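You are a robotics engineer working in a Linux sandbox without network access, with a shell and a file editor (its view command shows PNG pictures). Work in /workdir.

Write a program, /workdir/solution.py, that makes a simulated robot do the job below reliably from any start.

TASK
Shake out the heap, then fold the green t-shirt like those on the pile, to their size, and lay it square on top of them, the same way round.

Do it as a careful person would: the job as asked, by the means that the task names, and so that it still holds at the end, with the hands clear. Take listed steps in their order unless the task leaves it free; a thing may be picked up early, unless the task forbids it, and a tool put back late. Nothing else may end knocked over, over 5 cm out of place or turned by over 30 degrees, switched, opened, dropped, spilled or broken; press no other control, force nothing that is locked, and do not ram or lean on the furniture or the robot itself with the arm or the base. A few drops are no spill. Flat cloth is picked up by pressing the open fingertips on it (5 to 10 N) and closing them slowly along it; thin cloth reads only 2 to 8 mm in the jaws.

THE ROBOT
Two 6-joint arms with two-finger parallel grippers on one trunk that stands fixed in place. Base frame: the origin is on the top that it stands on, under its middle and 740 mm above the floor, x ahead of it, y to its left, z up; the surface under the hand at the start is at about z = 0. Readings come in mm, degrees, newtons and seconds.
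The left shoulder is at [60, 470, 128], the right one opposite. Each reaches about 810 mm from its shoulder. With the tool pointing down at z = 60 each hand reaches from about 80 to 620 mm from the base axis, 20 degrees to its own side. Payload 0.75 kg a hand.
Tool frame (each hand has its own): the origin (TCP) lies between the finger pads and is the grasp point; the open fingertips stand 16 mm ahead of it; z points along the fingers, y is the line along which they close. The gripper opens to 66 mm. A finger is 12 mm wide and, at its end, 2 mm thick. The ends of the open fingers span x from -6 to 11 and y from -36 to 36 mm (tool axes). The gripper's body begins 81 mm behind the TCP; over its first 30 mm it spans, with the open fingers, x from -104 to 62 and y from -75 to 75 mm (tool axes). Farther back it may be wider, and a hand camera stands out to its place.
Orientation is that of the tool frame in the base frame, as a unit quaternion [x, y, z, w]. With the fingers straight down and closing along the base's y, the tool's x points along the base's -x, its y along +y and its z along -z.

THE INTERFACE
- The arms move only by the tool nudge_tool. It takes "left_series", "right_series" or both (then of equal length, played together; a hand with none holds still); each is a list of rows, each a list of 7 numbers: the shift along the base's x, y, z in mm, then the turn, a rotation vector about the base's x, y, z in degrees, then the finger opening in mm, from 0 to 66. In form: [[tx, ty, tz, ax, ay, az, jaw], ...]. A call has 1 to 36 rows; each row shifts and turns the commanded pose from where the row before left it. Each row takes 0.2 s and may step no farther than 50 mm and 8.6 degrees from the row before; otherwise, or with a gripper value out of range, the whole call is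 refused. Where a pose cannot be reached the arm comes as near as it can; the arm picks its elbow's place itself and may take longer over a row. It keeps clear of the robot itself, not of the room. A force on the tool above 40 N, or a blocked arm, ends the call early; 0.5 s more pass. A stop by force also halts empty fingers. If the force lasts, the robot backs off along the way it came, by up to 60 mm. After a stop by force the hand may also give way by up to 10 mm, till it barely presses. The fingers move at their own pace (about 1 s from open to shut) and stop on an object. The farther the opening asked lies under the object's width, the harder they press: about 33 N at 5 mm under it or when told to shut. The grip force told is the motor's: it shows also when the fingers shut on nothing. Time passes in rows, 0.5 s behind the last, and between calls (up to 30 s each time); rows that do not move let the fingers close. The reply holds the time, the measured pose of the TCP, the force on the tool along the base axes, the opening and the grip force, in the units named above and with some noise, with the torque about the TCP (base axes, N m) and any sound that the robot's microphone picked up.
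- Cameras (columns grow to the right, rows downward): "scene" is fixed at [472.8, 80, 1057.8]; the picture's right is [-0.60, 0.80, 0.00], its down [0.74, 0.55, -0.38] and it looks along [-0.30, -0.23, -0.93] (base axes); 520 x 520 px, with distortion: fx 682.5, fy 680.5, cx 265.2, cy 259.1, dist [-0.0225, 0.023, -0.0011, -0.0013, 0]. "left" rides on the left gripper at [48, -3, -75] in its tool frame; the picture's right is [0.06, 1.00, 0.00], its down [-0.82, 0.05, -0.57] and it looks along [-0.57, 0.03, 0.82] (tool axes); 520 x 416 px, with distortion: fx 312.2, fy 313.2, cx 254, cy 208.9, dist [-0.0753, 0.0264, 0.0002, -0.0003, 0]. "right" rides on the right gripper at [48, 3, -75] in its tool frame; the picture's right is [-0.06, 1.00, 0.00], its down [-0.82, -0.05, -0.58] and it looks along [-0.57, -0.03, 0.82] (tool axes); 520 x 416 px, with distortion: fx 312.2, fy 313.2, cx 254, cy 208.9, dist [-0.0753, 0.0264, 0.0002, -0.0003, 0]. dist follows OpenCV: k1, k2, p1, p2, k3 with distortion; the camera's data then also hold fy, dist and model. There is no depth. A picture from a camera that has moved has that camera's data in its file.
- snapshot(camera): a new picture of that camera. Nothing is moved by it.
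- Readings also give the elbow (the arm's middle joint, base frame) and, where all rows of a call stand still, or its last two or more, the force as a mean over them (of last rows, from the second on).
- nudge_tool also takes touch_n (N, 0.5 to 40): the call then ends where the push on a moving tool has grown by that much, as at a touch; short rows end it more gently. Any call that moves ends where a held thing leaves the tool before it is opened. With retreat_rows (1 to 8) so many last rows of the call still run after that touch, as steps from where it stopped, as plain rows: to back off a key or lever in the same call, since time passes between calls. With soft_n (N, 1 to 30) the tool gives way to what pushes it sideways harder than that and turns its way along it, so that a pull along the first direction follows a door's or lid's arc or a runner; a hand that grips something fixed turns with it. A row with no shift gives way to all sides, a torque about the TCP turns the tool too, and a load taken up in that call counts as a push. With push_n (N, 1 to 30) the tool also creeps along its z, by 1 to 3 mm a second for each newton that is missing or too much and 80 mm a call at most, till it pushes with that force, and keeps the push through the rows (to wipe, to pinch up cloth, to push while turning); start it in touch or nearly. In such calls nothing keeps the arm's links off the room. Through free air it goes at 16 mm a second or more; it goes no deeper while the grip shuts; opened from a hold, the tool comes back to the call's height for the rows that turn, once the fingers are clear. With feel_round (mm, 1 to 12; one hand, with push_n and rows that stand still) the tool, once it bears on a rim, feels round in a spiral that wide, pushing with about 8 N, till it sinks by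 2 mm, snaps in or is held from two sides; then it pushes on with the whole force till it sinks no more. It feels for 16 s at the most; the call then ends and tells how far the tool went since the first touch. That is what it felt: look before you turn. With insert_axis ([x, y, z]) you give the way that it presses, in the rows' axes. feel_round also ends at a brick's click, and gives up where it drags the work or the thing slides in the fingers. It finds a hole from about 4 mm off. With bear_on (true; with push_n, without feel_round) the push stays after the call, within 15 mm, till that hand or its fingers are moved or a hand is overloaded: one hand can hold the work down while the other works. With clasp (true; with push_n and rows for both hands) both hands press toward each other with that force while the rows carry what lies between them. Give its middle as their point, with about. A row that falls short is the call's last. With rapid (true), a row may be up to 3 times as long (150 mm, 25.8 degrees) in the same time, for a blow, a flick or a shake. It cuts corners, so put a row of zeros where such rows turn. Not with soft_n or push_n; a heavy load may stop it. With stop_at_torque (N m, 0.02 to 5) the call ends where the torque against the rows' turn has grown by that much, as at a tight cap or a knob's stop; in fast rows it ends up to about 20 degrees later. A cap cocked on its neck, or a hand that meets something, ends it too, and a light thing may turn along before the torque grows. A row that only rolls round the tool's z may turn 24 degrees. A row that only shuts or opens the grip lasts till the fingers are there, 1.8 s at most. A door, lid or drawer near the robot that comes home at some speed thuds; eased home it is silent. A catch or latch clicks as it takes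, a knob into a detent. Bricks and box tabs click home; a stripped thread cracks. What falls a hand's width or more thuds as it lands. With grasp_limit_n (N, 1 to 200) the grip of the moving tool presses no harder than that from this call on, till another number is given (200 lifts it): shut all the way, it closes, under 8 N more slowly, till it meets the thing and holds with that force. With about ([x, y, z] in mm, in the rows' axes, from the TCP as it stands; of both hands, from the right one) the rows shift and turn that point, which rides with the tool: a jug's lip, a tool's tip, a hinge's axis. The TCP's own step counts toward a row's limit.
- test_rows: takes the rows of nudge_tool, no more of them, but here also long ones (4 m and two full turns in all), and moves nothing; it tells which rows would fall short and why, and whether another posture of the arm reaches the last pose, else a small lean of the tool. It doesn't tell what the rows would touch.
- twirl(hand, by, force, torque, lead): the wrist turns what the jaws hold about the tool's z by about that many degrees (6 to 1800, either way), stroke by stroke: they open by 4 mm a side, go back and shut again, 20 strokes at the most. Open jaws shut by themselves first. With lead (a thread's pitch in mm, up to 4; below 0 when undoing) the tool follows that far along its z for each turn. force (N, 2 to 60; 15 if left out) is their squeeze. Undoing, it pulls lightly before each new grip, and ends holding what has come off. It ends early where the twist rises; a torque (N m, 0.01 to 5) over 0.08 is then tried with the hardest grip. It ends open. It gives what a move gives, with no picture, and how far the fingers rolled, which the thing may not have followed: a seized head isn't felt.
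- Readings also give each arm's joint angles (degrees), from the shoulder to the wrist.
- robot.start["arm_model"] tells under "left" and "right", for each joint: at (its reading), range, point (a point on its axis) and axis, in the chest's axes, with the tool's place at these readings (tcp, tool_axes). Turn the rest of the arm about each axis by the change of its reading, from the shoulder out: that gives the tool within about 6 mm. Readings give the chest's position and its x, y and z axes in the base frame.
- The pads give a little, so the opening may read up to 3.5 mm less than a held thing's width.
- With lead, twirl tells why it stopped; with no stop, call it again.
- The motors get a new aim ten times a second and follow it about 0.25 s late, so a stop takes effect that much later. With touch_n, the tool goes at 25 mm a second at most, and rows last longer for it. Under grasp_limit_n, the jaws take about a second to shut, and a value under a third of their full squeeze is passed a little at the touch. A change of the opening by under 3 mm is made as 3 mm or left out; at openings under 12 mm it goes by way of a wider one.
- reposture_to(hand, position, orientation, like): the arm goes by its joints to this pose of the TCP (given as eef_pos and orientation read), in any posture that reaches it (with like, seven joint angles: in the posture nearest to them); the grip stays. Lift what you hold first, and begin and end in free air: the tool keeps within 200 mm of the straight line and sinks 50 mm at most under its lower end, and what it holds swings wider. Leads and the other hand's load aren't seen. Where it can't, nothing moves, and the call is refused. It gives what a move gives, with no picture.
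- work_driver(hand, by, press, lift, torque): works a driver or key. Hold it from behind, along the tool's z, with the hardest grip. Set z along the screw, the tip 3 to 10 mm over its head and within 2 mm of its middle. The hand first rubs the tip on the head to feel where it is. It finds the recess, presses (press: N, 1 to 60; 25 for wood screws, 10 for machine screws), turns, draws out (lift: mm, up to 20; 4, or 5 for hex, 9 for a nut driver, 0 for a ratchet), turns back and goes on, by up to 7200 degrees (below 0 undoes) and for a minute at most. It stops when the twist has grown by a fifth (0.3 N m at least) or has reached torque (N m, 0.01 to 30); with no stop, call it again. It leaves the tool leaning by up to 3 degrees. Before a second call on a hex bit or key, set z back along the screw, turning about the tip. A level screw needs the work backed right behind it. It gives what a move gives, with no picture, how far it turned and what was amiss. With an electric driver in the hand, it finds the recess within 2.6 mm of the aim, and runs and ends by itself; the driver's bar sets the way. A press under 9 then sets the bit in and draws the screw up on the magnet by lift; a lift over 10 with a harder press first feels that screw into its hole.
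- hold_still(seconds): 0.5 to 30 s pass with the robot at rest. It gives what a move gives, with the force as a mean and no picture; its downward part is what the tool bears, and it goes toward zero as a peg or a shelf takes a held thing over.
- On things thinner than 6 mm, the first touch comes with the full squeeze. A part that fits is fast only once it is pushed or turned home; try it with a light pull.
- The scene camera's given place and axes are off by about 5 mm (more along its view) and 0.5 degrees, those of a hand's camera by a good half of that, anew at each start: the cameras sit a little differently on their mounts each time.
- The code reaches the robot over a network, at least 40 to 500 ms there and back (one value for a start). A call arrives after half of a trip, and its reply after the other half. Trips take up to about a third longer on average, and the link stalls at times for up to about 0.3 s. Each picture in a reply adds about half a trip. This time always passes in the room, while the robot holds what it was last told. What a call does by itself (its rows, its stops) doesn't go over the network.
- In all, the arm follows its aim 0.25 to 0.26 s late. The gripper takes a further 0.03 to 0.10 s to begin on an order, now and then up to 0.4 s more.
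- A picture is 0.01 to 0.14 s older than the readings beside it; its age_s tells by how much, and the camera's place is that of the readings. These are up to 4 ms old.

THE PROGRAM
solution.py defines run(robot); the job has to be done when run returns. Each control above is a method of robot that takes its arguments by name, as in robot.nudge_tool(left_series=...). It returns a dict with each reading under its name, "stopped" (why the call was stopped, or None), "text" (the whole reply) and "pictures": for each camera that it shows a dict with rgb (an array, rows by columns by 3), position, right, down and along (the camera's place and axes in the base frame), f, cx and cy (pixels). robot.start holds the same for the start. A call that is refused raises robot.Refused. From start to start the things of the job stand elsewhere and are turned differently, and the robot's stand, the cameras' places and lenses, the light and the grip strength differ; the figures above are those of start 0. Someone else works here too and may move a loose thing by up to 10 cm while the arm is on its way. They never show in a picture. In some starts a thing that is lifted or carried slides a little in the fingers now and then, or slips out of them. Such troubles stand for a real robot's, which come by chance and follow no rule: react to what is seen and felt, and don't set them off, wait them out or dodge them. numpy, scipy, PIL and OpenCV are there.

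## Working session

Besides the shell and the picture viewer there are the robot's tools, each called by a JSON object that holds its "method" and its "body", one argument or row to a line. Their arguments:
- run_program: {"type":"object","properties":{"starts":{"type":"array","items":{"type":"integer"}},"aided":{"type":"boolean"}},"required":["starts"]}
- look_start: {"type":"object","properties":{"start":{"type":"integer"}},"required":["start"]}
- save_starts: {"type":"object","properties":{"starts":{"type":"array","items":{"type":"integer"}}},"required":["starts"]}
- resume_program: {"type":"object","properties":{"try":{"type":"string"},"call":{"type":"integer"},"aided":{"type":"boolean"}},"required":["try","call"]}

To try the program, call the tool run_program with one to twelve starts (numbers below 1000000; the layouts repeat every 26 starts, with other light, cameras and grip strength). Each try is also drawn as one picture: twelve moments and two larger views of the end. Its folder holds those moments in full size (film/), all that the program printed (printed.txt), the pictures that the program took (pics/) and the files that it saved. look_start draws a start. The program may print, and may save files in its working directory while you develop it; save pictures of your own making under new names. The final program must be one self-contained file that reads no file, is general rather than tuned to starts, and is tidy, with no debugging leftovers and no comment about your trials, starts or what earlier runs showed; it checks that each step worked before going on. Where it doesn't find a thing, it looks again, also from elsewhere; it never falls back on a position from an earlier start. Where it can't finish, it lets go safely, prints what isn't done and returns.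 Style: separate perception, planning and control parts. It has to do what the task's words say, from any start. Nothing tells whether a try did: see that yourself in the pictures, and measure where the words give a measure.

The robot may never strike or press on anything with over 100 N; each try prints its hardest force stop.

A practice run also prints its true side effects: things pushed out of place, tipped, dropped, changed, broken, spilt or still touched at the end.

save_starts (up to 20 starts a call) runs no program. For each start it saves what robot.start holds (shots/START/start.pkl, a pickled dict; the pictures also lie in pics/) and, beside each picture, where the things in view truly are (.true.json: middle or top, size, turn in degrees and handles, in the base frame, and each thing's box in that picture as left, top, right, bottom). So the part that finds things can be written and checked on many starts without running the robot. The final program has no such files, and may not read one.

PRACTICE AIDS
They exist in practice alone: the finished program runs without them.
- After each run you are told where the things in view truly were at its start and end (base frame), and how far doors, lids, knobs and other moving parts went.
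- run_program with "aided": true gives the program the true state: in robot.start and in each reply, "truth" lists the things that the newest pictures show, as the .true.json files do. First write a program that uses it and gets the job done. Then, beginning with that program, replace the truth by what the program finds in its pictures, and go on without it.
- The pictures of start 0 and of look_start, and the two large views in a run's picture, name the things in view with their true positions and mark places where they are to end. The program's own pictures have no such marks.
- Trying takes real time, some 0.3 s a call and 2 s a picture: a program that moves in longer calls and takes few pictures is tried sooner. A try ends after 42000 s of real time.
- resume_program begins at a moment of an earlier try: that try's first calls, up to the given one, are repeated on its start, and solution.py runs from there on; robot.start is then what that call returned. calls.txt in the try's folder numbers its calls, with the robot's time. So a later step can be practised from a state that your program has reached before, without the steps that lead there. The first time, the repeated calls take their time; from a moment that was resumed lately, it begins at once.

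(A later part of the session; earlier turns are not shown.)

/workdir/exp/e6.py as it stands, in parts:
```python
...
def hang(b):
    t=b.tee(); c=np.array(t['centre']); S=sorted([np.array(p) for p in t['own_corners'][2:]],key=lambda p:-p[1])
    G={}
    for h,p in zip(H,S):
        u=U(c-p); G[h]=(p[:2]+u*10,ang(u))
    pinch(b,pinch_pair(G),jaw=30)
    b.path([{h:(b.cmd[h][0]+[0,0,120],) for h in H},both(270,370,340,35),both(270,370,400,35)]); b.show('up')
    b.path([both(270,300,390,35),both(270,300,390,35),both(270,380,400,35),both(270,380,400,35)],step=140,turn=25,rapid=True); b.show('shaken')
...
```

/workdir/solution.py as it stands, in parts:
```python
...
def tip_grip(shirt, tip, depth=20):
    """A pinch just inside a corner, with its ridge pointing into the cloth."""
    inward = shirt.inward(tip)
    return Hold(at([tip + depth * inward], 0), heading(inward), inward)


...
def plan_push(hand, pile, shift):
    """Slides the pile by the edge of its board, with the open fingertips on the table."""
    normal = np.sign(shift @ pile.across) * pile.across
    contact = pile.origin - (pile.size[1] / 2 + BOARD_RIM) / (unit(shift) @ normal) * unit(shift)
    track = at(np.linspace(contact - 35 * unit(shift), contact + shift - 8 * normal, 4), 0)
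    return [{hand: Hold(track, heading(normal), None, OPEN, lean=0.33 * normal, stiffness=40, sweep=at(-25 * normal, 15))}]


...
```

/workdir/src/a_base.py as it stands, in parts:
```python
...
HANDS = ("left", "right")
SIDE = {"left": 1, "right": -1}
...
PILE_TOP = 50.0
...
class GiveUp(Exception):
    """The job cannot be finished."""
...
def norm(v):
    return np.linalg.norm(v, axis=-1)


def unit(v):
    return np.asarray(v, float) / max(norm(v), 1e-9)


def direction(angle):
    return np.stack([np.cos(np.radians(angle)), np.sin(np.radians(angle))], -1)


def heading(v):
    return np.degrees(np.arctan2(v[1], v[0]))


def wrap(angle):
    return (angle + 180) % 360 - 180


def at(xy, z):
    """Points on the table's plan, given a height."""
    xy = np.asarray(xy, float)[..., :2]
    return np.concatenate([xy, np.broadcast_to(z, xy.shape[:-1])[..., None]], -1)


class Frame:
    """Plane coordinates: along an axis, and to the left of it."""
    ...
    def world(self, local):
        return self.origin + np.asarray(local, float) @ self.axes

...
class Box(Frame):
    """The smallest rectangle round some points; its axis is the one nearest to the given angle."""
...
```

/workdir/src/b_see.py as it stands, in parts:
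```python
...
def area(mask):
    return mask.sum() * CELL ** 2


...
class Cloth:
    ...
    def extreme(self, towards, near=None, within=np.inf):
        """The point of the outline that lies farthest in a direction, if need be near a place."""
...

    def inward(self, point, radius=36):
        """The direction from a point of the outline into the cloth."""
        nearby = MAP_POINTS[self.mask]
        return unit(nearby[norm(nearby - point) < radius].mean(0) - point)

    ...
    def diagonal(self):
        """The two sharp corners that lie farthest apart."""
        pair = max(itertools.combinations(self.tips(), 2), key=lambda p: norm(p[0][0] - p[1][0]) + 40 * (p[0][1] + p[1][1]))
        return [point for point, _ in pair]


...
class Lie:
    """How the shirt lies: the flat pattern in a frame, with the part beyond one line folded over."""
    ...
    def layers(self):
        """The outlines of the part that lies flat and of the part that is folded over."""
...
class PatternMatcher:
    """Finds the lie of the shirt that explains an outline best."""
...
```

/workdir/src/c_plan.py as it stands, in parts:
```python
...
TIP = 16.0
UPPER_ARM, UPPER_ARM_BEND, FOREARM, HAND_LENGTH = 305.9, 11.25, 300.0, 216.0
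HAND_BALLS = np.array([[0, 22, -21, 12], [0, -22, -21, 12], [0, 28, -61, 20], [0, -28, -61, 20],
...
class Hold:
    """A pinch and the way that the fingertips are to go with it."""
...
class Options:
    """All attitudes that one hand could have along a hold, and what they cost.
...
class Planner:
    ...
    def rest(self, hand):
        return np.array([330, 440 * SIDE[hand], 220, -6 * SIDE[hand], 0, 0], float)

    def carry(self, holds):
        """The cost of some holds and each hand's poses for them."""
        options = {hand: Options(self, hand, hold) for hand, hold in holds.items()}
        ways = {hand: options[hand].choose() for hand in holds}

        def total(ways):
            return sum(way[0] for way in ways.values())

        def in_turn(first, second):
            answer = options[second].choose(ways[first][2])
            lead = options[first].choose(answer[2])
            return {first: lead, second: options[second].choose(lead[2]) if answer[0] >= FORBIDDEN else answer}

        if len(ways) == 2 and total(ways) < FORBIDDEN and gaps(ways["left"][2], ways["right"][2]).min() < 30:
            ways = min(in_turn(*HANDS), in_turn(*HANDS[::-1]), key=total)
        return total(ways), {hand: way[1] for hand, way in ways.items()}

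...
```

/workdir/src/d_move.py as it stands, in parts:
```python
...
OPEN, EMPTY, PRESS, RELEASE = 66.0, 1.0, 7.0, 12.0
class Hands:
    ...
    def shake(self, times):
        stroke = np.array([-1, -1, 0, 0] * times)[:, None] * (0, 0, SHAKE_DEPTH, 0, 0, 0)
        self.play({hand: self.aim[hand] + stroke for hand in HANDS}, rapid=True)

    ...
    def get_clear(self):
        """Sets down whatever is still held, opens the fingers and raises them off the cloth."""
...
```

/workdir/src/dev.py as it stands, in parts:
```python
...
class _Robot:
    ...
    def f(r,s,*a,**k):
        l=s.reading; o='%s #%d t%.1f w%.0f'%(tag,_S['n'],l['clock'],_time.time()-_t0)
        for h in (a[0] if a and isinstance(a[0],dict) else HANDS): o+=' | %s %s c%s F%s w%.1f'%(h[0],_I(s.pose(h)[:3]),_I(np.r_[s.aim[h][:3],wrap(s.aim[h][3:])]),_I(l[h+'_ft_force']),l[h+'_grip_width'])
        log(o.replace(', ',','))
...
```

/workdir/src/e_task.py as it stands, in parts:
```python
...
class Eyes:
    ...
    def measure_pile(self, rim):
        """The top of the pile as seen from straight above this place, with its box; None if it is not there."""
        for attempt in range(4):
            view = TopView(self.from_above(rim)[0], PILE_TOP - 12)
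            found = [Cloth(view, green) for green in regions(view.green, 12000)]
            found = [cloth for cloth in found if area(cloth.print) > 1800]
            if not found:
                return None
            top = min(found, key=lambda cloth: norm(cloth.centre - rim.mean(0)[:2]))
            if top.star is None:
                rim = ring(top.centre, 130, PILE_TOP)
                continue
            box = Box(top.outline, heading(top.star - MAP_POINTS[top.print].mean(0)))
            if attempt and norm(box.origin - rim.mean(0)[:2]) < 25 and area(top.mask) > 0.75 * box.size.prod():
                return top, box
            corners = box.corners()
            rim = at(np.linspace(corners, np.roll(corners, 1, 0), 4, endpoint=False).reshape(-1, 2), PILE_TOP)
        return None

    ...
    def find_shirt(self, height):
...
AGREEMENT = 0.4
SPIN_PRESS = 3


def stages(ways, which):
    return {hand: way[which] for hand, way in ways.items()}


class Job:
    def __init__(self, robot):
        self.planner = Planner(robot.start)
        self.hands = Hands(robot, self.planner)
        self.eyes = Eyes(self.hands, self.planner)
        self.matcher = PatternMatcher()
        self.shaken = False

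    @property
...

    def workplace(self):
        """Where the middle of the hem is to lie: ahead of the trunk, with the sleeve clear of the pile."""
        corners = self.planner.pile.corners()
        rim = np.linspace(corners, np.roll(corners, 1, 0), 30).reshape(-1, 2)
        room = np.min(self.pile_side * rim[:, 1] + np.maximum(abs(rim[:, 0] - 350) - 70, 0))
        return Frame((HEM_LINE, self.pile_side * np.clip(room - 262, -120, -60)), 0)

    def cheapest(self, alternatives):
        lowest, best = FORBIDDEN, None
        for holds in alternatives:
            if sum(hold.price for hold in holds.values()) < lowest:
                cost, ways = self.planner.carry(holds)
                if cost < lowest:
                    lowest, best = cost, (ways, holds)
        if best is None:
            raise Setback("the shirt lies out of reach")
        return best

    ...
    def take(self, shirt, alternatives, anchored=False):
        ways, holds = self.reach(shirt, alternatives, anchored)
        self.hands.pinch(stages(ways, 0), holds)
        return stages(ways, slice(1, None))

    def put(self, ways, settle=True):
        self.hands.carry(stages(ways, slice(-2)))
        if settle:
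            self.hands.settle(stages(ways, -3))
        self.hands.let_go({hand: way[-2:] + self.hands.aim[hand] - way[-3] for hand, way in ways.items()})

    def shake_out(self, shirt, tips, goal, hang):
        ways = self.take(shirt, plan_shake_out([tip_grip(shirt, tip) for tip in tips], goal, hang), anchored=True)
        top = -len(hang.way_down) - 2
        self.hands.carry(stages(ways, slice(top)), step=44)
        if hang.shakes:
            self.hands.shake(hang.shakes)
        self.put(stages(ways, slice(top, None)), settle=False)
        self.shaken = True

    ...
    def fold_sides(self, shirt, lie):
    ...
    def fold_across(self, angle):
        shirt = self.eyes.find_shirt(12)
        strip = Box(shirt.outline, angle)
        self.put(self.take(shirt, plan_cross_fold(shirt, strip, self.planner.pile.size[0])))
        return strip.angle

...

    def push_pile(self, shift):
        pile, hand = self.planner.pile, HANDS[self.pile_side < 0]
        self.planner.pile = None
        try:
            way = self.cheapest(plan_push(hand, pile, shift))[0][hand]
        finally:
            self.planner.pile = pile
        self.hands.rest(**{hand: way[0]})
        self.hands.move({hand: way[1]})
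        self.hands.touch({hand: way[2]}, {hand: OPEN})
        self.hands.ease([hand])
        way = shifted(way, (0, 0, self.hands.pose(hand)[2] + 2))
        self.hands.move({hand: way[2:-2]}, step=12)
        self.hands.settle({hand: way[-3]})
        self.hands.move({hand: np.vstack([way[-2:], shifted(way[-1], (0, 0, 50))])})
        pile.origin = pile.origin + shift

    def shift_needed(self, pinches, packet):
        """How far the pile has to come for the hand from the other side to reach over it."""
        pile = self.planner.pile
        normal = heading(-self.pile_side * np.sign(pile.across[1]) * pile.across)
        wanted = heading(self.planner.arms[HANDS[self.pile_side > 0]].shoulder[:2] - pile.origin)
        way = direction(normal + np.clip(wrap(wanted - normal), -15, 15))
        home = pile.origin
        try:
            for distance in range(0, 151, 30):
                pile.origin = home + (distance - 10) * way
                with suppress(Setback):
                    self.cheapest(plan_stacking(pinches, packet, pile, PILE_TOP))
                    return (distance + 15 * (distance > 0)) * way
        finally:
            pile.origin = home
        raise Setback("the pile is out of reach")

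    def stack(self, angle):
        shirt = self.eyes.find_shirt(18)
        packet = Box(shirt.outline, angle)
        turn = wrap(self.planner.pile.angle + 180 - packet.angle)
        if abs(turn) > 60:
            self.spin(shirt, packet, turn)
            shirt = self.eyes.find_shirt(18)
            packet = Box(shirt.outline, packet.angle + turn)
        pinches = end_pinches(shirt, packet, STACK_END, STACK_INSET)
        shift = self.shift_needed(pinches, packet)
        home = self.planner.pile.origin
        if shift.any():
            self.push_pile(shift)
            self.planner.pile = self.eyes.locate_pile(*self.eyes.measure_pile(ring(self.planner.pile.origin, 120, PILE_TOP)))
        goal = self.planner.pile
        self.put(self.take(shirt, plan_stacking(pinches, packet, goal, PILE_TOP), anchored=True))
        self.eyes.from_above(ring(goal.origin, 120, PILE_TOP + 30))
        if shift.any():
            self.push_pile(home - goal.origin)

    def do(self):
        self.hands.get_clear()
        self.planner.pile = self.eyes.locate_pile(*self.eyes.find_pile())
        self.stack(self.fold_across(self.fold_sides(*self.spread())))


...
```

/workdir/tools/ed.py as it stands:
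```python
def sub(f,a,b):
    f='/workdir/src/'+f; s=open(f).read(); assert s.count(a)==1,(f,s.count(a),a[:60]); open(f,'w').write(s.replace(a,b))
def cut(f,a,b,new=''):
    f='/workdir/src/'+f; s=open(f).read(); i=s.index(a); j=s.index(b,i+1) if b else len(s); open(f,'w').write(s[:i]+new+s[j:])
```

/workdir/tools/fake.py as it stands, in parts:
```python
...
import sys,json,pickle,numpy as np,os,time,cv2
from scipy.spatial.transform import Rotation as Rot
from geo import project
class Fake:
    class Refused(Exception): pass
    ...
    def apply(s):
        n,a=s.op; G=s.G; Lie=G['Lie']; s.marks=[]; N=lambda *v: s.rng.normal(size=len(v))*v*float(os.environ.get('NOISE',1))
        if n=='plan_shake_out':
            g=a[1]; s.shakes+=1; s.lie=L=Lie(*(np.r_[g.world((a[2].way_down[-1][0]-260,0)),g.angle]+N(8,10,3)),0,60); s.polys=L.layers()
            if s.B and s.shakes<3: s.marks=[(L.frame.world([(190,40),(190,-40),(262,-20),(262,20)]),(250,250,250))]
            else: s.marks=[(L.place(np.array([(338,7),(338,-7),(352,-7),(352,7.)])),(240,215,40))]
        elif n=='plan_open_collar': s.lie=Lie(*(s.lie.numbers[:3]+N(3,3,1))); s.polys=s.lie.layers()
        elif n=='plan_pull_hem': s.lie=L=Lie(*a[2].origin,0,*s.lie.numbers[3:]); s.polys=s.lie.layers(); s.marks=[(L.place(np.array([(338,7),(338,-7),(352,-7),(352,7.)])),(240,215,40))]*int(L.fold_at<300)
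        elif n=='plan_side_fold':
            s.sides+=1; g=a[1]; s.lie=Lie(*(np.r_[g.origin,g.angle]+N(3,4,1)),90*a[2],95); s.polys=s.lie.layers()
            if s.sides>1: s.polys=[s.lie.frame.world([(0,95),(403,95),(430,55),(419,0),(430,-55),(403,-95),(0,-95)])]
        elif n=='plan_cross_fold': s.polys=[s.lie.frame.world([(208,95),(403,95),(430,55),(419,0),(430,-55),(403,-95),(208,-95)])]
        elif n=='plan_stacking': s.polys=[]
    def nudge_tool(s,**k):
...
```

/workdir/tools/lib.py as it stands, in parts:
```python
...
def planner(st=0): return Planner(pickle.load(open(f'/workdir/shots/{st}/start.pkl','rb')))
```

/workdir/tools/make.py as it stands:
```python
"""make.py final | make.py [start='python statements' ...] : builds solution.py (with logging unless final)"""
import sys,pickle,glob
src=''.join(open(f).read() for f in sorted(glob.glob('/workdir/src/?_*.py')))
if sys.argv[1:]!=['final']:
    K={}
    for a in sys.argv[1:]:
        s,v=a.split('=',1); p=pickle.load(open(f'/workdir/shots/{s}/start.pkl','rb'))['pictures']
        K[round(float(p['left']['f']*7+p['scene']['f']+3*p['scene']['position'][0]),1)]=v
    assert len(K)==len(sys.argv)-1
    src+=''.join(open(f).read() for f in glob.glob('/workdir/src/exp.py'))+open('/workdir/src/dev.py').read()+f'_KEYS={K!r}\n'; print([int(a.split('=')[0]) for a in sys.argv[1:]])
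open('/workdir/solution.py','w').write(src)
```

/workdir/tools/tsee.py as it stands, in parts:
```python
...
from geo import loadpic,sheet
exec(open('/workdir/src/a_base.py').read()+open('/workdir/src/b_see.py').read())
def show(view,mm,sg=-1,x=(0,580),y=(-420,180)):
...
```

View /workdir/view/a.png

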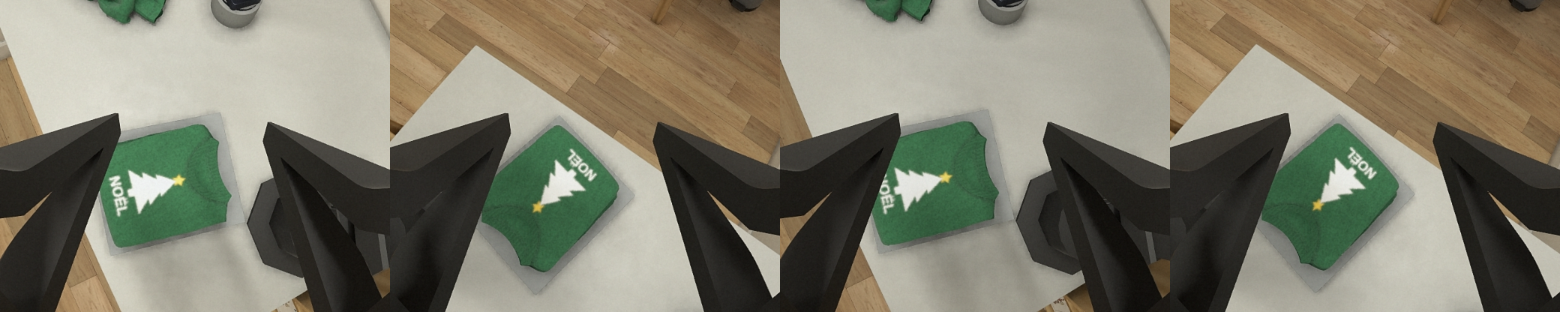

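```bash
cd /workdir && cp -r src exp/src_016 && grep -A1 "LOOK" runs/014_start4/log.txt | sed -n 4,5p | cut -c1-200; grep "let_go" runs/014_start4/log.txt | head -1 | cut -c1-200
cat > src/c_ways.py <<'E'


# ----------------------------------------------------------------------------- planning: the cloth
# The shirt stays face up. A fold is made by lifting both ends of its line, so that the flap hangs
# down, and by laying the line down again on a slant, so that the flap trails under the rest.
# Each plan is a list of alternatives; an alternative gives a hold for each hand that takes part.

SHAKE_DEPTH = 100
LINE_JAW, LINE_INSET, LINE_LENGTH, LINE_LEAN, LINE_SWEEP, LINE_SHAKES = 28, 16, 398, 0.55, 25, 1
TUCK_STRETCH = 4
STACK_LEAN, STACK_JAW, STACK_INSET, STACK_STRETCH, STACK_SWEEP = 0.5, 36, 18, 3, 15
BOARD_RIM = 18

# Ways of the fingertips, as (distance ahead of where they end, height).
SPREAD_WAY = [(-110, 375), (-195, 325), (-195, 270), (-140, 205), (-80, 155), (0, 135), (80, 125), (72, 90),
              (40, 50), (0, 14)]
SIDE_WAY = [(-250, 360), (-285, 325), (-260, 265), (-210, 200), (-160, 140), (-110, 88), (-65, 50), (-30, 26), (0, 12)]
TUCK_WAY = [(0, 0), (-12, 35), (-35, 80), (-70, 122), (-120, 158), (-168, 170), (-160, 142), (-120, 108), (-80, 70),
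            (-45, 40), (-20, 22), (0, 12)]
PEEL_WAY = [(0, 0), (-12, 45), (-45, 105), (-100, 165), (-165, 220), (-200, 270)]
STACK_WAY = [(-228, 262), (-225, 220), (-188, 183), (-142, 142), (-96, 98), (-55, 60), (-23, 35), (0, 20)]


@dataclass
class Hang:
    """How the shirt hangs between the hands, and how they lay it down."""

    span: float
    height: float
    shakes: int
    way: list
    lean: float = 0.0
    sweep: float = 0.0


def spread_hang():
    return Hang(450, 395, 2, SPREAD_WAY)


def side_hang():
    return Hang(LINE_LENGTH - 2 * LINE_INSET, 395, LINE_SHAKES, SIDE_WAY, LINE_LEAN, LINE_SWEEP)


def either_way(first, second):
    return [dict(zip(HANDS, pair)) for pair in ((first, second), (second, first))]


def trailing(count, last, lean):
    """A lean that grows over the last points of a track."""
    return np.r_[np.zeros(count - last), np.linspace(0, 1, last)][:, None] * lean


def tip_grip(shirt, tip, depth=20):
    """A pinch just inside a corner, with its ridge pointing into the cloth."""
    inward = shirt.inward(tip)
    return Hold(at([tip + depth * inward], 0), heading(inward), inward)


def line_grips(ends, along):
    """Pinches just inside the hem end and the shoulder end of a fold line."""
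    return [Hold(at([end + LINE_INSET * way * along], 0), heading(along), way * along, LINE_JAW, stiffness=2)
            for end, way in zip(ends, (1, -1))]


def plan_hang(grips, goal, hang):
    """Lifts the shirt by a left and a right grip, spreads it, and lays it down along the goal's axis."""
    pinches = np.array([grip.track[0, :2] for grip in grips])
    middle, span = pinches.mean(0), norm(pinches[0] - pinches[1])
    leftward = goal.across * np.sign(goal.across[1])
    swing = wrap(heading(leftward) - heading(pinches[0] - pinches[1]))
    top = np.array([285, goal.origin[1]])
    shares = np.array([0, 0, 0.08, 0.22, 0.38, 0.54, 0.7, 0.86, 1, 1])
    heights = np.r_[np.linspace(0, hang.height, len(shares) - 1), hang.height]
    spans = np.r_[span + (0.88 * hang.span - span) * shares[:-1] ** (1.5 if span < 0.88 * hang.span else 0.3), hang.span]
    progress = np.r_[shares, np.ones(len(hang.way))]

    def hold(grip, side, shift):
        outward = side * direction(heading(leftward) - swing * (1 - progress))
        lift = at(middle + (top - middle) * shares[:, None] + outward[:len(shares)] * spans[:, None] / 2, heights)
        lay = [at(goal.world((x, 0)) + (shift, 0) + outward[-1] * (hang.span - 12 * (z > 250)) / 2, z) for x, z in hang.way]
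        turn = swing + wrap(heading(-outward[0]) - heading(grip.inward))
        lean = -0.35 * progress[:, None] * outward + trailing(len(progress), 5, -hang.lean * goal.along)
        sways = [(len(lift) - 1, (0, 0, -SHAKE_DEPTH))] if hang.shakes else []
        return replace(grip, track=np.vstack([lift, lay]), turn=turn * progress, lean=lean, sways=sways,
                       price=abs(shift) / 3, sweep=at(hang.sweep * goal.along, 3))

    return [{hand: hold(grip, SIDE[hand], shift) for hand, grip in zip(HANDS, grips)} for shift in (0, 25, -25)]


def plan_tuck(grips, outward):
    """Raises a fold line until its flap hangs free, and lays it back where it was, with the flap under it."""
    distance, height = np.transpose(TUCK_WAY)
    holds = []
    for grip in grips:
        stretch = TUCK_STRETCH * np.minimum(np.arange(len(height)) / 3, 1)[:, None] * grip.inward
        track = at(grip.track[0, :2] + distance[:, None] * outward - stretch, height)
        holds.append(replace(grip, track=track, lean=trailing(len(track), 5, -LINE_LEAN * outward),
                             sweep=at(LINE_SWEEP * outward, 3)))
    return either_way(*holds)


def plan_push(hand, pile, shift):
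    """Slides the pile by the edge of its board, with the open fingertips on the table."""
    normal = np.sign(shift @ pile.across) * pile.across
    contact = pile.origin - (pile.size[1] / 2 + BOARD_RIM) / (unit(shift) @ normal) * unit(shift)
    track = at(np.linspace(contact - 35 * unit(shift), contact + shift - 8 * normal, 4), 0)
    return [{hand: Hold(track, heading(normal), None, OPEN, lean=0.33 * normal, stiffness=40, sweep=at(-25 * normal, 15))}]


def plan_stacking(shirt, strip, pile):
    """Lifts the strip by its cross fold and lays it on the pile, collar first, with the hem end under it."""
    line = strip.size[0] / 2 - pile.size[0] - 6
    edges = np.array([side * (shirt.edge(strip, line, side) - STACK_INSET) for side in (1, -1)])
    start = Frame(strip.world((line, edges.mean())), strip.angle + 180)
    end = Frame(pile.world((6 - pile.size[0] / 2, 0)), pile.angle + 180)
    turn = wrap(end.angle - start.angle)
    rise = np.array([at(start.world((x, 0)), z + 3) for x, z in PEEL_WAY])
    lay = np.array([at(end.world((x, 0)), z + PILE_TOP) for x, z in STACK_WAY])
    swing = np.linspace(at(rise[-1], lay[0, 2]), lay[0], 6)[:-1]
    progress = np.r_[np.zeros(len(rise)), np.linspace(0, 1, 6)[:-1], np.ones(len(lay))]
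    half_span = np.ptp(edges) / 2 + STACK_STRETCH * np.minimum(np.arange(len(progress)), 1)[:, None]
    holds = []
    for side in (1, -1):
        outward = side * direction(start.angle + 90 + turn * progress)
        holds.append(Hold(np.vstack([rise, swing, lay]) + at(half_span * outward, 0), start.angle + 90, -outward[0],
                          STACK_JAW, turn * progress, trailing(len(progress), 5, -STACK_LEAN * end.along), stiffness=1.5,
                          sweep=at(STACK_SWEEP * end.along, 3)))
    return either_way(*holds)
E
cd tools && python3 - <<'E'
from ed import *
sub('e_task.py','''            if attempt and norm(box.origin - rim.mean(0)[:2]) < 25 and area(top.mask) > 0.75 * box.size.prod():''','''            if len(top.hidden) < 60 * attempt ** 2 and area(top.mask) > 0.75 * box.size.prod():''')
cut('e_task.py','    def workplace(self):','    def cheapest(','''    def workplace(self, collar_ahead):
        """Where the line between the sleeves is to lie: ahead of the trunk, with its end clear of the pile."""
        corners = self.planner.pile.corners()
        rim = np.linspace(corners, np.roll(corners, 1, 0), 30).reshape(-1, 2)
        x = 275 if collar_ahead else 220
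        room = np.min(self.pile_side * rim[:, 1] + np.maximum(abs(rim[:, 0] - x) - 70, 0))
        return Frame((x, self.pile_side * np.clip(room - 262, -120, -60)), 0 if collar_ahead else 180)

''')
cut('e_task.py','    def shake_out(self','    def push_pile(','''    def hang(self, shirt, grips, goal, hang):
        ways = self.take(shirt, plan_hang(grips, goal, hang), anchored=True)
        top = -len(hang.way) - 2
        self.hands.carry(stages(ways, slice(top)), step=44)
        if hang.shakes:
            self.hands.shake(hang.shakes)
        self.put(stages(ways, slice(top, None)), settle=False)

    def spread(self):
        """Shakes the shirt out and lays it face up, with its collar and its hem free."""
        collar_ahead = self.planner.pile.along[0] > 0
        shirt = self.eyes.find_shirt(4)
        for _ in range(3):
            goal = self.workplace(collar_ahead)
            try:
                tips = sorted(shirt.diagonal(), key=lambda tip: -tip[1])
                self.hang(shirt, [tip_grip(shirt, tip) for tip in tips], goal, spread_hang())
            except Setback:
                self.hands.get_clear()
            shirt = self.eyes.find_shirt(4)
            if shirt.star is not None:
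                return shirt, Frame(shirt.star, goal.angle)
        raise GiveUp("the shirt could not be spread")

    def fold_first_side(self, shirt, frame):
        side, half = self.pile_side * np.sign(frame.across[1]), self.planner.pile.size[1] / 2 + 4
        corners = [shirt.extreme(unit(s * frame.across - 1.3 * frame.along)) for s in (side, -side)]
        hem = np.mean(corners, 0) + half * unit(corners[0] - corners[1])
        ends = [shirt.end(frame, frame.local(hem)[1], -1), shirt.end(frame, side * half, 1)]
        goal = Frame((385, -90 * self.pile_side), 0)
        self.hang(shirt, line_grips(ends, frame.along)[::int(side)], goal, side_hang())
        return goal.angle - 90 * side, side

    def fold_second_side(self, angle, side):
        shirt = self.eyes.find_shirt(6)
        edge = shirt.straight_edge(angle, side)
        width = self.planner.pile.size[1] + 8
        if shirt.star is not None:
            width = np.clip(2 * abs(edge.local(shirt.star)[1]), width - 8, width + 8)
        ends = [shirt.end(edge, -side * width, way) for way in (-1, 1)]
        self.put(self.take(shirt, plan_tuck(line_grips(ends, edge.along), -side * edge.across)))
        return edge.angle

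''')
sub('e_task.py','def shift_needed(self, pinches, packet):','def shift_needed(self, shirt, strip):')
sub('e_task.py','plan_stacking(pinches, packet, pile, PILE_TOP)','plan_stacking(shirt, strip, pile)')
cut('e_task.py','        shirt = self.eyes.find_shirt(18)','        home = self.planner.pile.origin\n        if shift','''        shirt = self.eyes.find_shirt(10)
        strip = Box(shirt.outline, angle)
        shift = self.shift_needed(shirt, strip)
''')
sub('e_task.py','plan_stacking(pinches, packet, goal, PILE_TOP)','plan_stacking(shirt, strip, goal)')
sub('e_task.py','self.stack(self.fold_across(self.fold_sides(*self.spread())))','self.stack(self.fold_second_side(*self.fold_first_side(*self.spread())))')
sub('e_task.py','''        self.matcher = PatternMatcher()
        self.shaken = False
''','')
sub('e_task.py','SPIN_PRESS = 3\n','')
sub('b_see.py','''    def inward(self, point''','''    def end(self, frame, across, way):
        """Where a line beside the frame's axis leaves the cloth, ahead or behind."""
        local = frame.local(self.outline)
        miss = abs(local[:, 1] - across)
        return frame.world((way * (way * local[miss < miss.min() + 3, 0]).max(), across))

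    def straight_edge(self, angle, side):
        """A frame on the long edge that runs about this way on this side of the cloth."""
        frame = Frame(self.centre, angle)
        along = np.arange(-150, 121, 10)
        slope, offset = theilslopes([side * self.edge(frame, a, side) for a in along], along, method="joint")[:2]
        return Frame(frame.world((0, offset)), angle + np.degrees(np.arctan(slope)))

    def inward(self, point''')
sub('a_base.py','from scipy.spatial.transform import Rotation\n','from scipy.spatial.transform import Rotation\nfrom scipy.stats import theilslopes\n')
s=open('fake.py').read(); i=s.index("        if n=='plan_shake_out':"); j=s.index("        elif n=='plan_stacking'")
s=s[:i]+'''        F=G['Frame']; sym=lambda h:h+[(x,-y) for x,y in h[::-1]]
        def marks(f): s.marks=[(f.world([(270,25),(338,0),(270,-25)]),(250,250,250)),(f.world([(338,7),(338,-7),(352,-7),(352,7.)]),(240,215,40))]
        if n=='plan_hang' and a[2].span>420:
            g=a[1]; f=F(g.world((-335,0))+N(6,8),g.angle+N(2)[0]); s.polys=[f.world(sym([(170,157),(280,160),(295,190),(325,235),(388,125),(410,80),(430,55),(419,25)]))]; marks(f); s.f=f
        elif n=='plan_hang':
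            g=a[1]; sd=np.sign(s.f.local(a[0][0].track[0,:2])[1]); f=F(g.origin,g.angle-90*sd+N(2)[0]); s.f=f=F(f.world((-200,-sd*88))+N(4,4),f.angle); s.polys=Lie(*f.origin,f.angle,90*sd,95).layers(); marks(f)
        elif n=='plan_tuck': s.polys=[s.f.world([(0,95),(403,95),(430,55),(419,0),(430,-55),(403,-95),(0,-95)])]; marks(s.f)
'''+s[j:]
open('fake.py','w').write(s)
E
export OMP_NUM_THREADS=1; python3 make.py && (timeout 550 python3 fake.py 2 5 24 14 9 > /tmp/a.txt 2>&1 & timeout 550 python3 fake.py 15 7 23 12 20 > /tmp/b.txt 2>&1; wait; cat /tmp/a.txt /tmp/b.txt)
```

```text
LOOK #32 centre [282, -90] area 78880 print 1844 star [230, -99] scene error [4, -4]
     tee own [[395, -244, 4], [397, 66, 2], [240, 156, 12], [241, -308, 14]] neck [159, -75, 2] open 0.56 top 30.0 corners [[395, -244], [397, 66], [240, 169], [237, -333]] sides [181, 310, 188, 502]
[]
2 t 102 cpu 25 slack 4 gap 25 plan_stacking []
5 t 104 cpu 20 slack -16 gap 23 plan_stacking ['FAKE slack right -16.0 [ 192.  202.  312. -100.   -6.  -61.]']
24 t 104 cpu 24 slack -9 gap 24 plan_stacking ['FAKE slack right -9.0 [ 228.  159.  312. -107.    3.  -66.]']
CRASH TypeError('__main__._wrap.<locals>.g() argument after * must be an iterable, not NoneType')
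14 t 110 cpu 33 slack -12 gap 57 pushed ['FAKE slack left -12.0 [315. 450.  12. -67.  -0. -11.]', 'FAKE slack left -6.0 [322. 326.  35. -67.  -0. -11.]']
9 t 110 cpu 24 slack -0 gap 24 plan_stacking []
Not done: the pile is out of reach
15 t 80 cpu 34 slack 4 gap 31 plan_stacking []
Not done: the pile is out of reach
7 t 74 cpu 35 slack 4 gap 33 plan_stacking []
23 t 103 cpu 20 slack 4 gap 29 plan_stacking []
12 t 107 cpu 19 slack -15 gap 47 plan_stacking ['FAKE slack right -15.0 [ 211.  148.  312. -102.    5.  -55.]']
CRASH TypeError('__main__._wrap.<locals>.g() argument after * must be an iterable, not NoneType')
20 t 105 cpu 33 slack -12 gap 26 pushed ['FAKE slack left -12.0 [335. 461.  12. -72.  -0. -11.]', 'FAKE slack left -6.0 [332. 337.  35. -72.  -0. -11.]']
```

```bash
cd /tmp/fk; grep -E "^PILE|^PLAN|plan cost|blocked" 15/log.txt | head -24 | cut -c1-220; echo; grep -E "^PILE" */log.txt | cut -c1-150; grep -E "^PLAN|plan cost|blocked" 5/log.txt | head -24 | cut -c1-220
```

```text
PILE #9 ([167, -266], -3.7, [238, 200], 'star', [30, -1]) true ([167, -267], -4.0)
PILE close [165, -267] -3.7 true ([167, -267], -4.0)
PLAN_HANG ([275, 93], 0.0, 0)
  plan cost 34.6 cpu 1.7 ('l', [184, 197, -26, 0, 0], [275, 318, -60, -24, 22]) ('r', [360, 97, 107, 0, 33], [275, -132, 75, 0, 0])
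  plan cost 47.5 cpu 1.7 ('l', [184, 197, -26, 0, 0], [300, 318, -90, -12, 33]) ('r', [360, 97, 107, 0, 33], [300, -132, 75, 12, 11])
  plan cost 55.0 cpu 1.5 ('l', [184, 197, -26, 0, 0], [250, 318, -90, -12, 33]) ('r', [360, 97, 107, 0, 33], [250, -132, 75, 0, 0])
PLAN_HANG ([385, 90], 0.0, 0)
  plan cost 30.3 cpu 1.8 ('r', [118, -17, 0, 0, 0], [410, -93, 90, 12, 22]) ('l', [314, -14, 0, 0, -11], [410, 273, 90, 24, -33])
  plan cost 42.1 cpu 1.8 ('r', [118, -17, 0, 0, 0], [435, -93, 90, 12, 22]) ('l', [314, -14, 0, 0, -11], [435, 273, 75, 0, -22])
  plan cost 54.0 cpu 1.8 ('r', [118, -17, 0, 0, 0], [385, -93, 90, 24, 22]) ('l', [314, -14, 0, 0, -11], [385, 273, 45, 0, -44])
PLAN_TUCK [-1, 0]
    blocked right 2 [197, 278, 0] 0
    blocked right 7 [365, 279, 170] -7
    blocked right 8 [357, 279, 142] -4
  plan cost 31150.3 cpu 0.9 ('l', [189, -86, -91, 0, 11], [164, -90, -91, 12, 11]) ('r', [197, 278, 74, 12, 55], [172, 283, 44, 36, 55])
  plan cost 4.7 cpu 1.0 ('l', [197, 278, -91, 0, -11], [172, 283, -91, 36, -11]) ('r', [189, -86, 89, 0, 0], [164, -90, 89, -24, 0])
PLAN_STACKING ([297, 108], 88.8, [430, 192]) ([167, -277], -3.7, [238, 200])
    blocked left 13 [276, -364, 312] -93
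    blocked left 14 [273, -364, 270] -80
    blocked left 15 [236, -361, 233] -61
    blocked left 16 [190, -358, 192] -41
    blocked left 17 [144, -355, 148] -26
    blocked left 18 [104, -353, 110] -22
    blocked left 19 [72, -351, 85] -24

0/log.txt:PILE #10 ([375, 288], -170.0, [236, 198], 'star', [30, 0]) true ([375, 288], -170.0)
0/log.txt:PILE close [377, 288] -170.0 true ([375, 288], -170.0)
1/log.txt:PILE #6 ([79, -240], -9.9, [236, 198], 'star', [30, 0]) true ([80, -240], -10.0)
1/log.txt:PILE close [79, -239] -9.9 true ([80, -240], -10.0)
10/log.txt:PILE #6 ([346, 314], 178.1, [237, 197], 'star', [30, 0]) true ([346, 314], 178.0)
10/log.txt:PILE close [347, 314] 178.1 true ([346, 314], 178.0)
11/log.txt:PILE #7 ([330, 367], 165.1, [237, 197], 'star', [31, 0]) true ([329, 367], 165.0)
11/log.txt:PILE close [331, 367] 165.1 true ([329, 367], 165.0)
11/log.txt:PILE #80 ([307, 295], 164.9, [235, 198], 'star', [31, 0]) true ([329, 367], 165.0)
11/log.txt:PILE close [308, 295] 164.9 true ([329, 367], 165.0)
12/log.txt:PILE #6 ([348, 259], 173.0, [236, 197], 'star', [31, 0]) true ([347, 259], 173.0)
12/log.txt:PILE close [349, 258] 173.0 true ([347, 259], 173.0)
13/log.txt:PILE #10 ([306, 324], -161.9, [236, 198], 'star', [31, 0]) true ([306, 324], -162.0)
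13/log.txt:PILE close [308, 324] -161.9 true ([306, 324], -162.0)
14/log.txt:PILE #6 ([330, 338], -157.2, [236, 198], 'star', [30, 0]) true ([329, 338], -157.0)
14/log.txt:PILE close [331, 339] -157.2 true ([329, 338], -157.0)
14/log.txt:PILE #64 None true ([329, 338], -157.0)
15/log.txt:PILE #9 ([167, -266], -3.7, [238, 200], 'star', [30, -1]) true ([167, -267], -4.0)
15/log.txt:PILE close [165, -267] -3.7 true ([167, -267], -4.0)
16/log.txt:PILE #6 ([323, 291], -165.2, [236, 197], 'star', [30, 0]) true ([322, 291], -165.0)
16/log.txt:PILE close [324, 291] -165.2 true ([322, 291], -165.0)
17/log.txt:PILE #6 ([303, 280], 177.0, [235, 197], 'star', [31, 1]) true ([302, 280], 177.0)
17/log.txt:PILE close [304, 280] 177.0 true ([302, 280], 177.0)
18/log.txt:PILE #6 ([317, 279], -164.1, [236, 198], 'star', [30, 1]) true ([316, 279], -164.0)
18/log.txt:PILE close [317, 280] -164.1 true ([316, 279], -164.0)
19/log.txt:PILE #6 ([133, -251], -1.1, [237, 197], 'star', [30, 1]) true ([133, -251], -1.0)
19/log.txt:PILE close [132, -252] -1.1 true ([133, -251], -1.0)
2/log.txt:PILE #7 ([293, 265], 174.1, [236, 197], 'star', [30, 0]) true ([293, 265], 174.0)
2/log.txt:PILE close [294, 265] 174.1 true ([293, 265], 174.0)
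20/log.txt:PILE #6 ([341, 348], -162.0, [236, 198], 'star', [30, 0]) true ([341, 348], -162.0)
20/log.txt:PILE close [342, 349] -162.0 true ([341, 348], -162.0)
20/log.txt:PILE #64 None true ([341, 348], -162.0)
21/log.txt:PILE #6 ([52, -237], 8.8, [236, 198], 'star', [31, 1]) true ([53, -236], 9.0)
21/log.txt:PILE close [51, -237] 8.8 true ([53, -236], 9.0)
22/log.txt:PILE #10 ([409, 308], 177.0, [235, 197], 'star', [31, 0]) true ([408, 308], 177.0)
22/log.txt:PILE close [411, 308] 177.0 true ([408, 308], 177.0)
23/log.txt:PILE #7 ([278, 294], 171.1, [236, 198], 'star', [31, 0]) true ([278, 294], 171.0)
23/log.txt:PILE close [280, 294] 171.1 true ([278, 294], 171.0)
24/log.txt:PILE #6 ([364, 242], 172.0, [236, 198], 'star', [31, 0]) true ([363, 242], 172.0)
24/log.txt:PILE close [365, 242] 172.0 true ([363, 242], 172.0)
25/log.txt:PILE #6 ([372, 315], -175.1, [237, 198], 'star', [30, 0]) true ([372, 315], -175.0)
25/log.txt:PILE close [373, 315] -175.1 true ([372, 315], -175.0)
3/log.txt:PILE #6 ([342, 308], -172.0, [236, 198], 'star', [31, 0]) true ([341, 308], -172.0)
3/log.txt:PILE close [342, 309] -172.0 true ([341, 308], -172.0)
4/log.txt:PILE #6 ([312, 276], -160.9, [236, 198], 'star', [31, 1]) true ([312, 275], -161.0)
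4/log.txt:PILE close [313, 276] -160.9 true ([312, 275], -161.0)
5/log.txt:PILE #8 ([319, 275], 169.9, [237, 198], 'star', [30, 0]) true ([319, 275], 170.0)
5/log.txt:PILE close [321, 275] 169.9 true ([319, 275], 170.0)
6/log.txt:PILE #6 ([289, 268], -157.8, [235, 197], 'star', [30, 0]) true ([288, 268], -158.0)
6/log.txt:PILE close [289, 269] -157.8 true ([288, 268], -158.0)
7/log.txt:PILE #8 ([202, -261], -5.7, [239, 199], 'star', [31, -1]) true ([202, -261], -6.0)
7/log.txt:PILE close [201, -260] -5.7 true ([202, -261], -6.0)
9/log.txt:PILE #7 ([329, 292], 175.2, [236, 197], 'star', [30, -1]) true ([329, 292], 175.0)
9/log.txt:PILE close [330, 291] 175.2 true ([329, 292], 175.0)
PLAN_HANG ([220, -81], 180.0, 0)
  plan cost 12.8 cpu 2.0 ('l', [271, -32, -87, 0, 11], [220, 144, -90, 12, 11]) ('r', [279, -236, -87, 0, -11], [220, -306, -90, -24, -22])
PLAN_HANG ([385, -90], 0.0, 0)
  plan cost 30.7 cpu 1.9 ('l', [168, 15, 0, 0, 11], [410, 93, -90, -24, 11]) ('r', [366, 13, 0, 0, 0], [410, -273, -90, -36, -33])
  plan cost 40.9 cpu 1.9 ('l', [168, 15, 0, 0, 11], [435, 93, -90, -24, 22]) ('r', [366, 13, 0, 0, 0], [435, -273, -75, -12, -22])
  plan cost 54.7 cpu 1.4 ('l', [168, 15, 0, 0, 11], [385, 93, -90, 0, 22]) ('r', [366, 13, 15, 0, 0], [385, -273, -45, 0, -44])
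PLAN_TUCK [-1, 0]
    blocked left 2 [198, -276, 0] 0
    blocked left 7 [366, -280, 170] -9
    blocked left 8 [358, -280, 142] -4
  plan cost 31309.0 cpu 0.9 ('l', [198, -276, -75, -12, 55], [173, -280, -45, -36, 55]) ('r', [198, 92, 90, 0, 11], [173, 96, 90, -12, 11])
  plan cost 4.5 cpu 1.0 ('l', [198, 92, -90, 0, 0], [173, 96, -90, 24, 0]) ('r', [198, -276, 90, 0, -11], [173, -280, 90, -36, -11])
PLAN_STACKING ([299, -77], 90.7, [428, 191]) ([324, 285], 169.9, [237, 198])
  plan cost 58.8 cpu 1.7 ('l', [376, -104, -14, 0, 33], [463, 340, 65, 12, -11]) ('r', [224, -106, -179, 0, -33], [435, 185, -100, -12, -66])
    blocked right 11 [298, 280, 312] -23
    blocked right 12 [262, 334, 312] -63
    blocked right 13 [224, 383, 312] -101
    blocked right 14 [227, 382, 270] -88
    blocked right 15 [263, 376, 233] -79
    blocked right 16 [308, 368, 192] -75
    blocked right 17 [354, 360, 148] -76
    blocked right 18 [394, 353, 110] -81
    blocked right 19 [426, 347, 85] -89
    blocked right 20 [448, 343, 70] -95
```

```bash
cd /workdir/tools; python3 - <<'E'
from ed import *
sub('c_plan.py','''        options = {hand: Options(self, hand, hold) for hand, hold in holds.items()}
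''','''        if any(norm(hold.track - self.arms[hand].shoulder).max() > FULL_REACH for hand, hold in holds.items()):
            return np.inf, {}
        options = {hand: Options(self, hand, hold) for hand, hold in holds.items()}
''')
sub('c_plan.py','UPPER_ARM, UPPER_ARM_BEND, FOREARM, HAND_LENGTH = 305.9, 11.25, 300.0, 216.0','UPPER_ARM, UPPER_ARM_BEND, FOREARM, HAND_LENGTH, FULL_REACH = 305.9, 11.25, 300.0, 216.0, 795.0')
E
export OMP_NUM_THREADS=1; python3 make.py;  python3 fake.py 15; awk '/PLAN_STACK/{f=1} f' /tmp/fk/15/log.txt | head -30 | cut -c1-200; grep -A3 PLAN_PUSH /tmp/fk/14/log.txt | cut -c1-200
```

```text
[]
Not done: the pile is out of reach
15 t 80 cpu 20 slack 4 gap 31 plan_stacking []
PLAN_STACKING ([297, 108], 88.8, [430, 192]) ([167, -277], -3.7, [238, 200])
  plan cost inf cpu 0.0
  plan cost inf cpu 0.0
PLAN_STACKING ([297, 108], 88.8, [430, 192]) ([162, -247], -3.7, [238, 200])
  plan cost inf cpu 0.0
  plan cost inf cpu 0.0
PLAN_STACKING ([297, 108], 88.8, [430, 192]) ([158, -217], -3.7, [238, 200])
  plan cost inf cpu 0.0
  plan cost inf cpu 0.0
PLAN_STACKING ([297, 108], 88.8, [430, 192]) ([154, -187], -3.7, [238, 200])
    blocked left 13 [264, -275, 312] -9
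    blocked right 8 [221, 281, 312] -5
  plan cost 21541.1 cpu 1.4 ('l', [374, 78, -1, 0, 11], [21, -259, -109, -12, 55]) ('r', [220, 81, 14, 0, 22], [31, -99, -34, 12, 11])
  plan cost inf cpu 0.0
PLAN_STACKING ([297, 108], 88.8, [430, 192]) ([150, -158], -3.7, [238, 200])
    blocked right 8 [221, 281, 312] -5
  plan cost 10598.5 cpu 1.6 ('l', [374, 78, -16, 0, 11], [17, -229, -109, -12, 44]) ('r', [220, 81, 14, 0, 22], [27, -70, -34, 12, 0])
  plan cost inf cpu 0.0
PLAN_STACKING ([297, 108], 88.8, [430, 192]) ([145, -128], -3.7, [238, 200])
    blocked right 8 [221, 281, 312] -5
  plan cost 10599.0 cpu 1.4 ('l', [374, 78, -16, 0, 11], [13, -200, -109, -12, 44]) ('r', [220, 81, 14, 0, 22], [23, -40, -34, 24, -11])
  plan cost inf cpu 0.0
END #54 pile ([167, -267], -4.0)
     tee own [[203, 116, 1], [263, 158, 1], [362, 96, 1], [185, 198, 1]] neck [354, 180, 5] open 0.21 top 111.0 corners [[157, 153], [370, 79], [378, 168], [160, 210]] sides [57, 225, 89, 222]
PLAN_PUSH ([331, 339], -157.2, [236, 198]) [22, -163]
  plan cost 18.1 cpu 0.2 ('l', [310, 493, -67, 0, -11], [324, 325, -67, 0, -11])
settle #53 t83.5 w31 | l [310,492,10] c[310,492,10,-67,0,-11] F[-1,-1,0] w66.0
press #54 t84.4 w31 | l [310,492,10] c[310,492,10,-67,0,-11] F[-1,-1,0] w66.0
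```

```bash
cd /workdir/tools; python3 - <<'E'
from ed import *
sub('e_task.py','''        goal = Frame((385, -90 * self.pile_side), 0)
''','''        angle = 90 * (self.pile_side + side)
        goal = Frame((288, -100 * self.pile_side) + half * direction(angle), angle)
''')
sub('e_task.py','[::int(side)]','[::-self.pile_side]')
sub('c_ways.py','+ outward[-1] * (hang','+ outward[-1] * (hang')
E
export OMP_NUM_THREADS=1; python3 make.py; (python3 fake.py 15 7 1 > /tmp/a.txt 2>&1 & python3 fake.py 5 21 14 > /tmp/b.txt 2>&1; wait; cat /tmp/a.txt /tmp/b.txt); grep -E "^PILE|^PLAN|plan cost|blocked" /tmp/fk/15/log.txt | head -24 | cut -c1-220; tail -22 /tmp/fk/14/log.txt | head -8 | cut -c1-200
```

```text
[]
15 t 107 cpu 20 slack -2 gap 28 plan_stacking []
7 t 98 cpu 21 slack -2 gap 26 plan_stacking []
1 t 108 cpu 20 slack -2 gap 19 plan_stacking []
5 t 104 cpu 17 slack -17 gap 49 plan_stacking ['FAKE slack right -17.0 [ 192.  198.  312. -102.   -7.  -66.]']
21 t 106 cpu 20 slack -2 gap 35 plan_stacking []
CRASH TypeError('__main__._wrap.<locals>.g() argument after * must be an iterable, not NoneType')
14 t 110 cpu 18 slack -12 gap 57 pushed ['FAKE slack left -12.0 [315. 450.  12. -67.  -0. -11.]', 'FAKE slack left -6.0 [322. 326.  35. -67.  -0. -11.]']
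PILE #9 ([167, -266], -3.7, [238, 200], 'star', [30, -1]) true ([167, -267], -4.0)
PILE close [165, -267] -3.7 true ([167, -267], -4.0)
PLAN_HANG ([275, 93], 0.0, 0)
  plan cost 34.6 cpu 1.5 ('l', [184, 197, -26, 0, 0], [275, 318, -60, -24, 22]) ('r', [360, 97, 107, 0, 33], [275, -132, 75, 0, 0])
  plan cost 47.5 cpu 1.5 ('l', [184, 197, -26, 0, 0], [300, 318, -90, -12, 33]) ('r', [360, 97, 107, 0, 33], [300, -132, 75, 12, 11])
  plan cost 55.0 cpu 1.3 ('l', [184, 197, -26, 0, 0], [250, 318, -90, -12, 33]) ('r', [360, 97, 107, 0, 33], [250, -132, 75, 0, 0])
PLAN_HANG ([184, 100], -180.0, 0)
  plan cost 21.7 cpu 1.8 ('l', [118, -17, 0, 0, 0], [159, 283, -90, 48, 0]) ('r', [314, -14, 15, 0, -11], [159, -83, -75, 12, -22])
  plan cost 37.8 cpu 2.0 ('l', [118, -17, 0, 0, 0], [184, 283, -90, 48, 0]) ('r', [314, -14, 15, 0, -11], [184, -83, -75, 12, -22])
  plan cost 39.4 cpu 1.9 ('l', [118, -17, 0, 0, 0], [134, 283, -90, 36, 0]) ('r', [314, -14, 15, 0, -11], [134, -83, -60, 12, -11])
PLAN_TUCK [1, 0]
  plan cost 4.0 cpu 1.0 ('l', [381, 282, -91, 0, 0], [407, 286, -91, -12, 0]) ('r', [375, -80, 89, 0, 0], [400, -85, 89, 12, 0])
  plan cost inf cpu 0.0
PLAN_STACKING ([271, 87], -91.1, [428, 192]) ([167, -277], -3.7, [238, 200])
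  plan cost inf cpu 0.0
  plan cost 56.0 cpu 1.7 ('l', [348, 115, -1, 0, 0], [44, -188, 56, 0, -33]) ('r', [194, 118, 14, 0, 22], [34, -348, 131, -24, -44])
PLAN_STACKING ([271, 87], -91.1, [428, 192]) ([165, -267], -3.7, [238, 200])
  plan cost inf cpu 0.0
  plan cost 62.7 cpu 1.8 ('r', [194, 118, 14, 0, 22], [32, -338, 116, -24, -33]) ('l', [348, 115, -1, 0, -11], [43, -179, 56, -12, -44])
press #54 t84.6 w15 | l [310,492,10] c[310,492,10,-67,0,-11] F[-1,-1,0] w66.0
FAKE slack left -12.0 [315. 450.  12. -67.  -0. -11.]
settle #55 t88.5 w15 | l [334,302,12] c[334,302,12,-67,0,-11] F[-1,-1,0] w66.0
FAKE slack left -6.0 [322. 326.  35. -67.  -0. -11.]
PILE #64 None true ([329, 338], -157.0)
Traceback (most recent call last):
  File "/workdir/solution.py", line 1358, in run
    try: _run(r)
```

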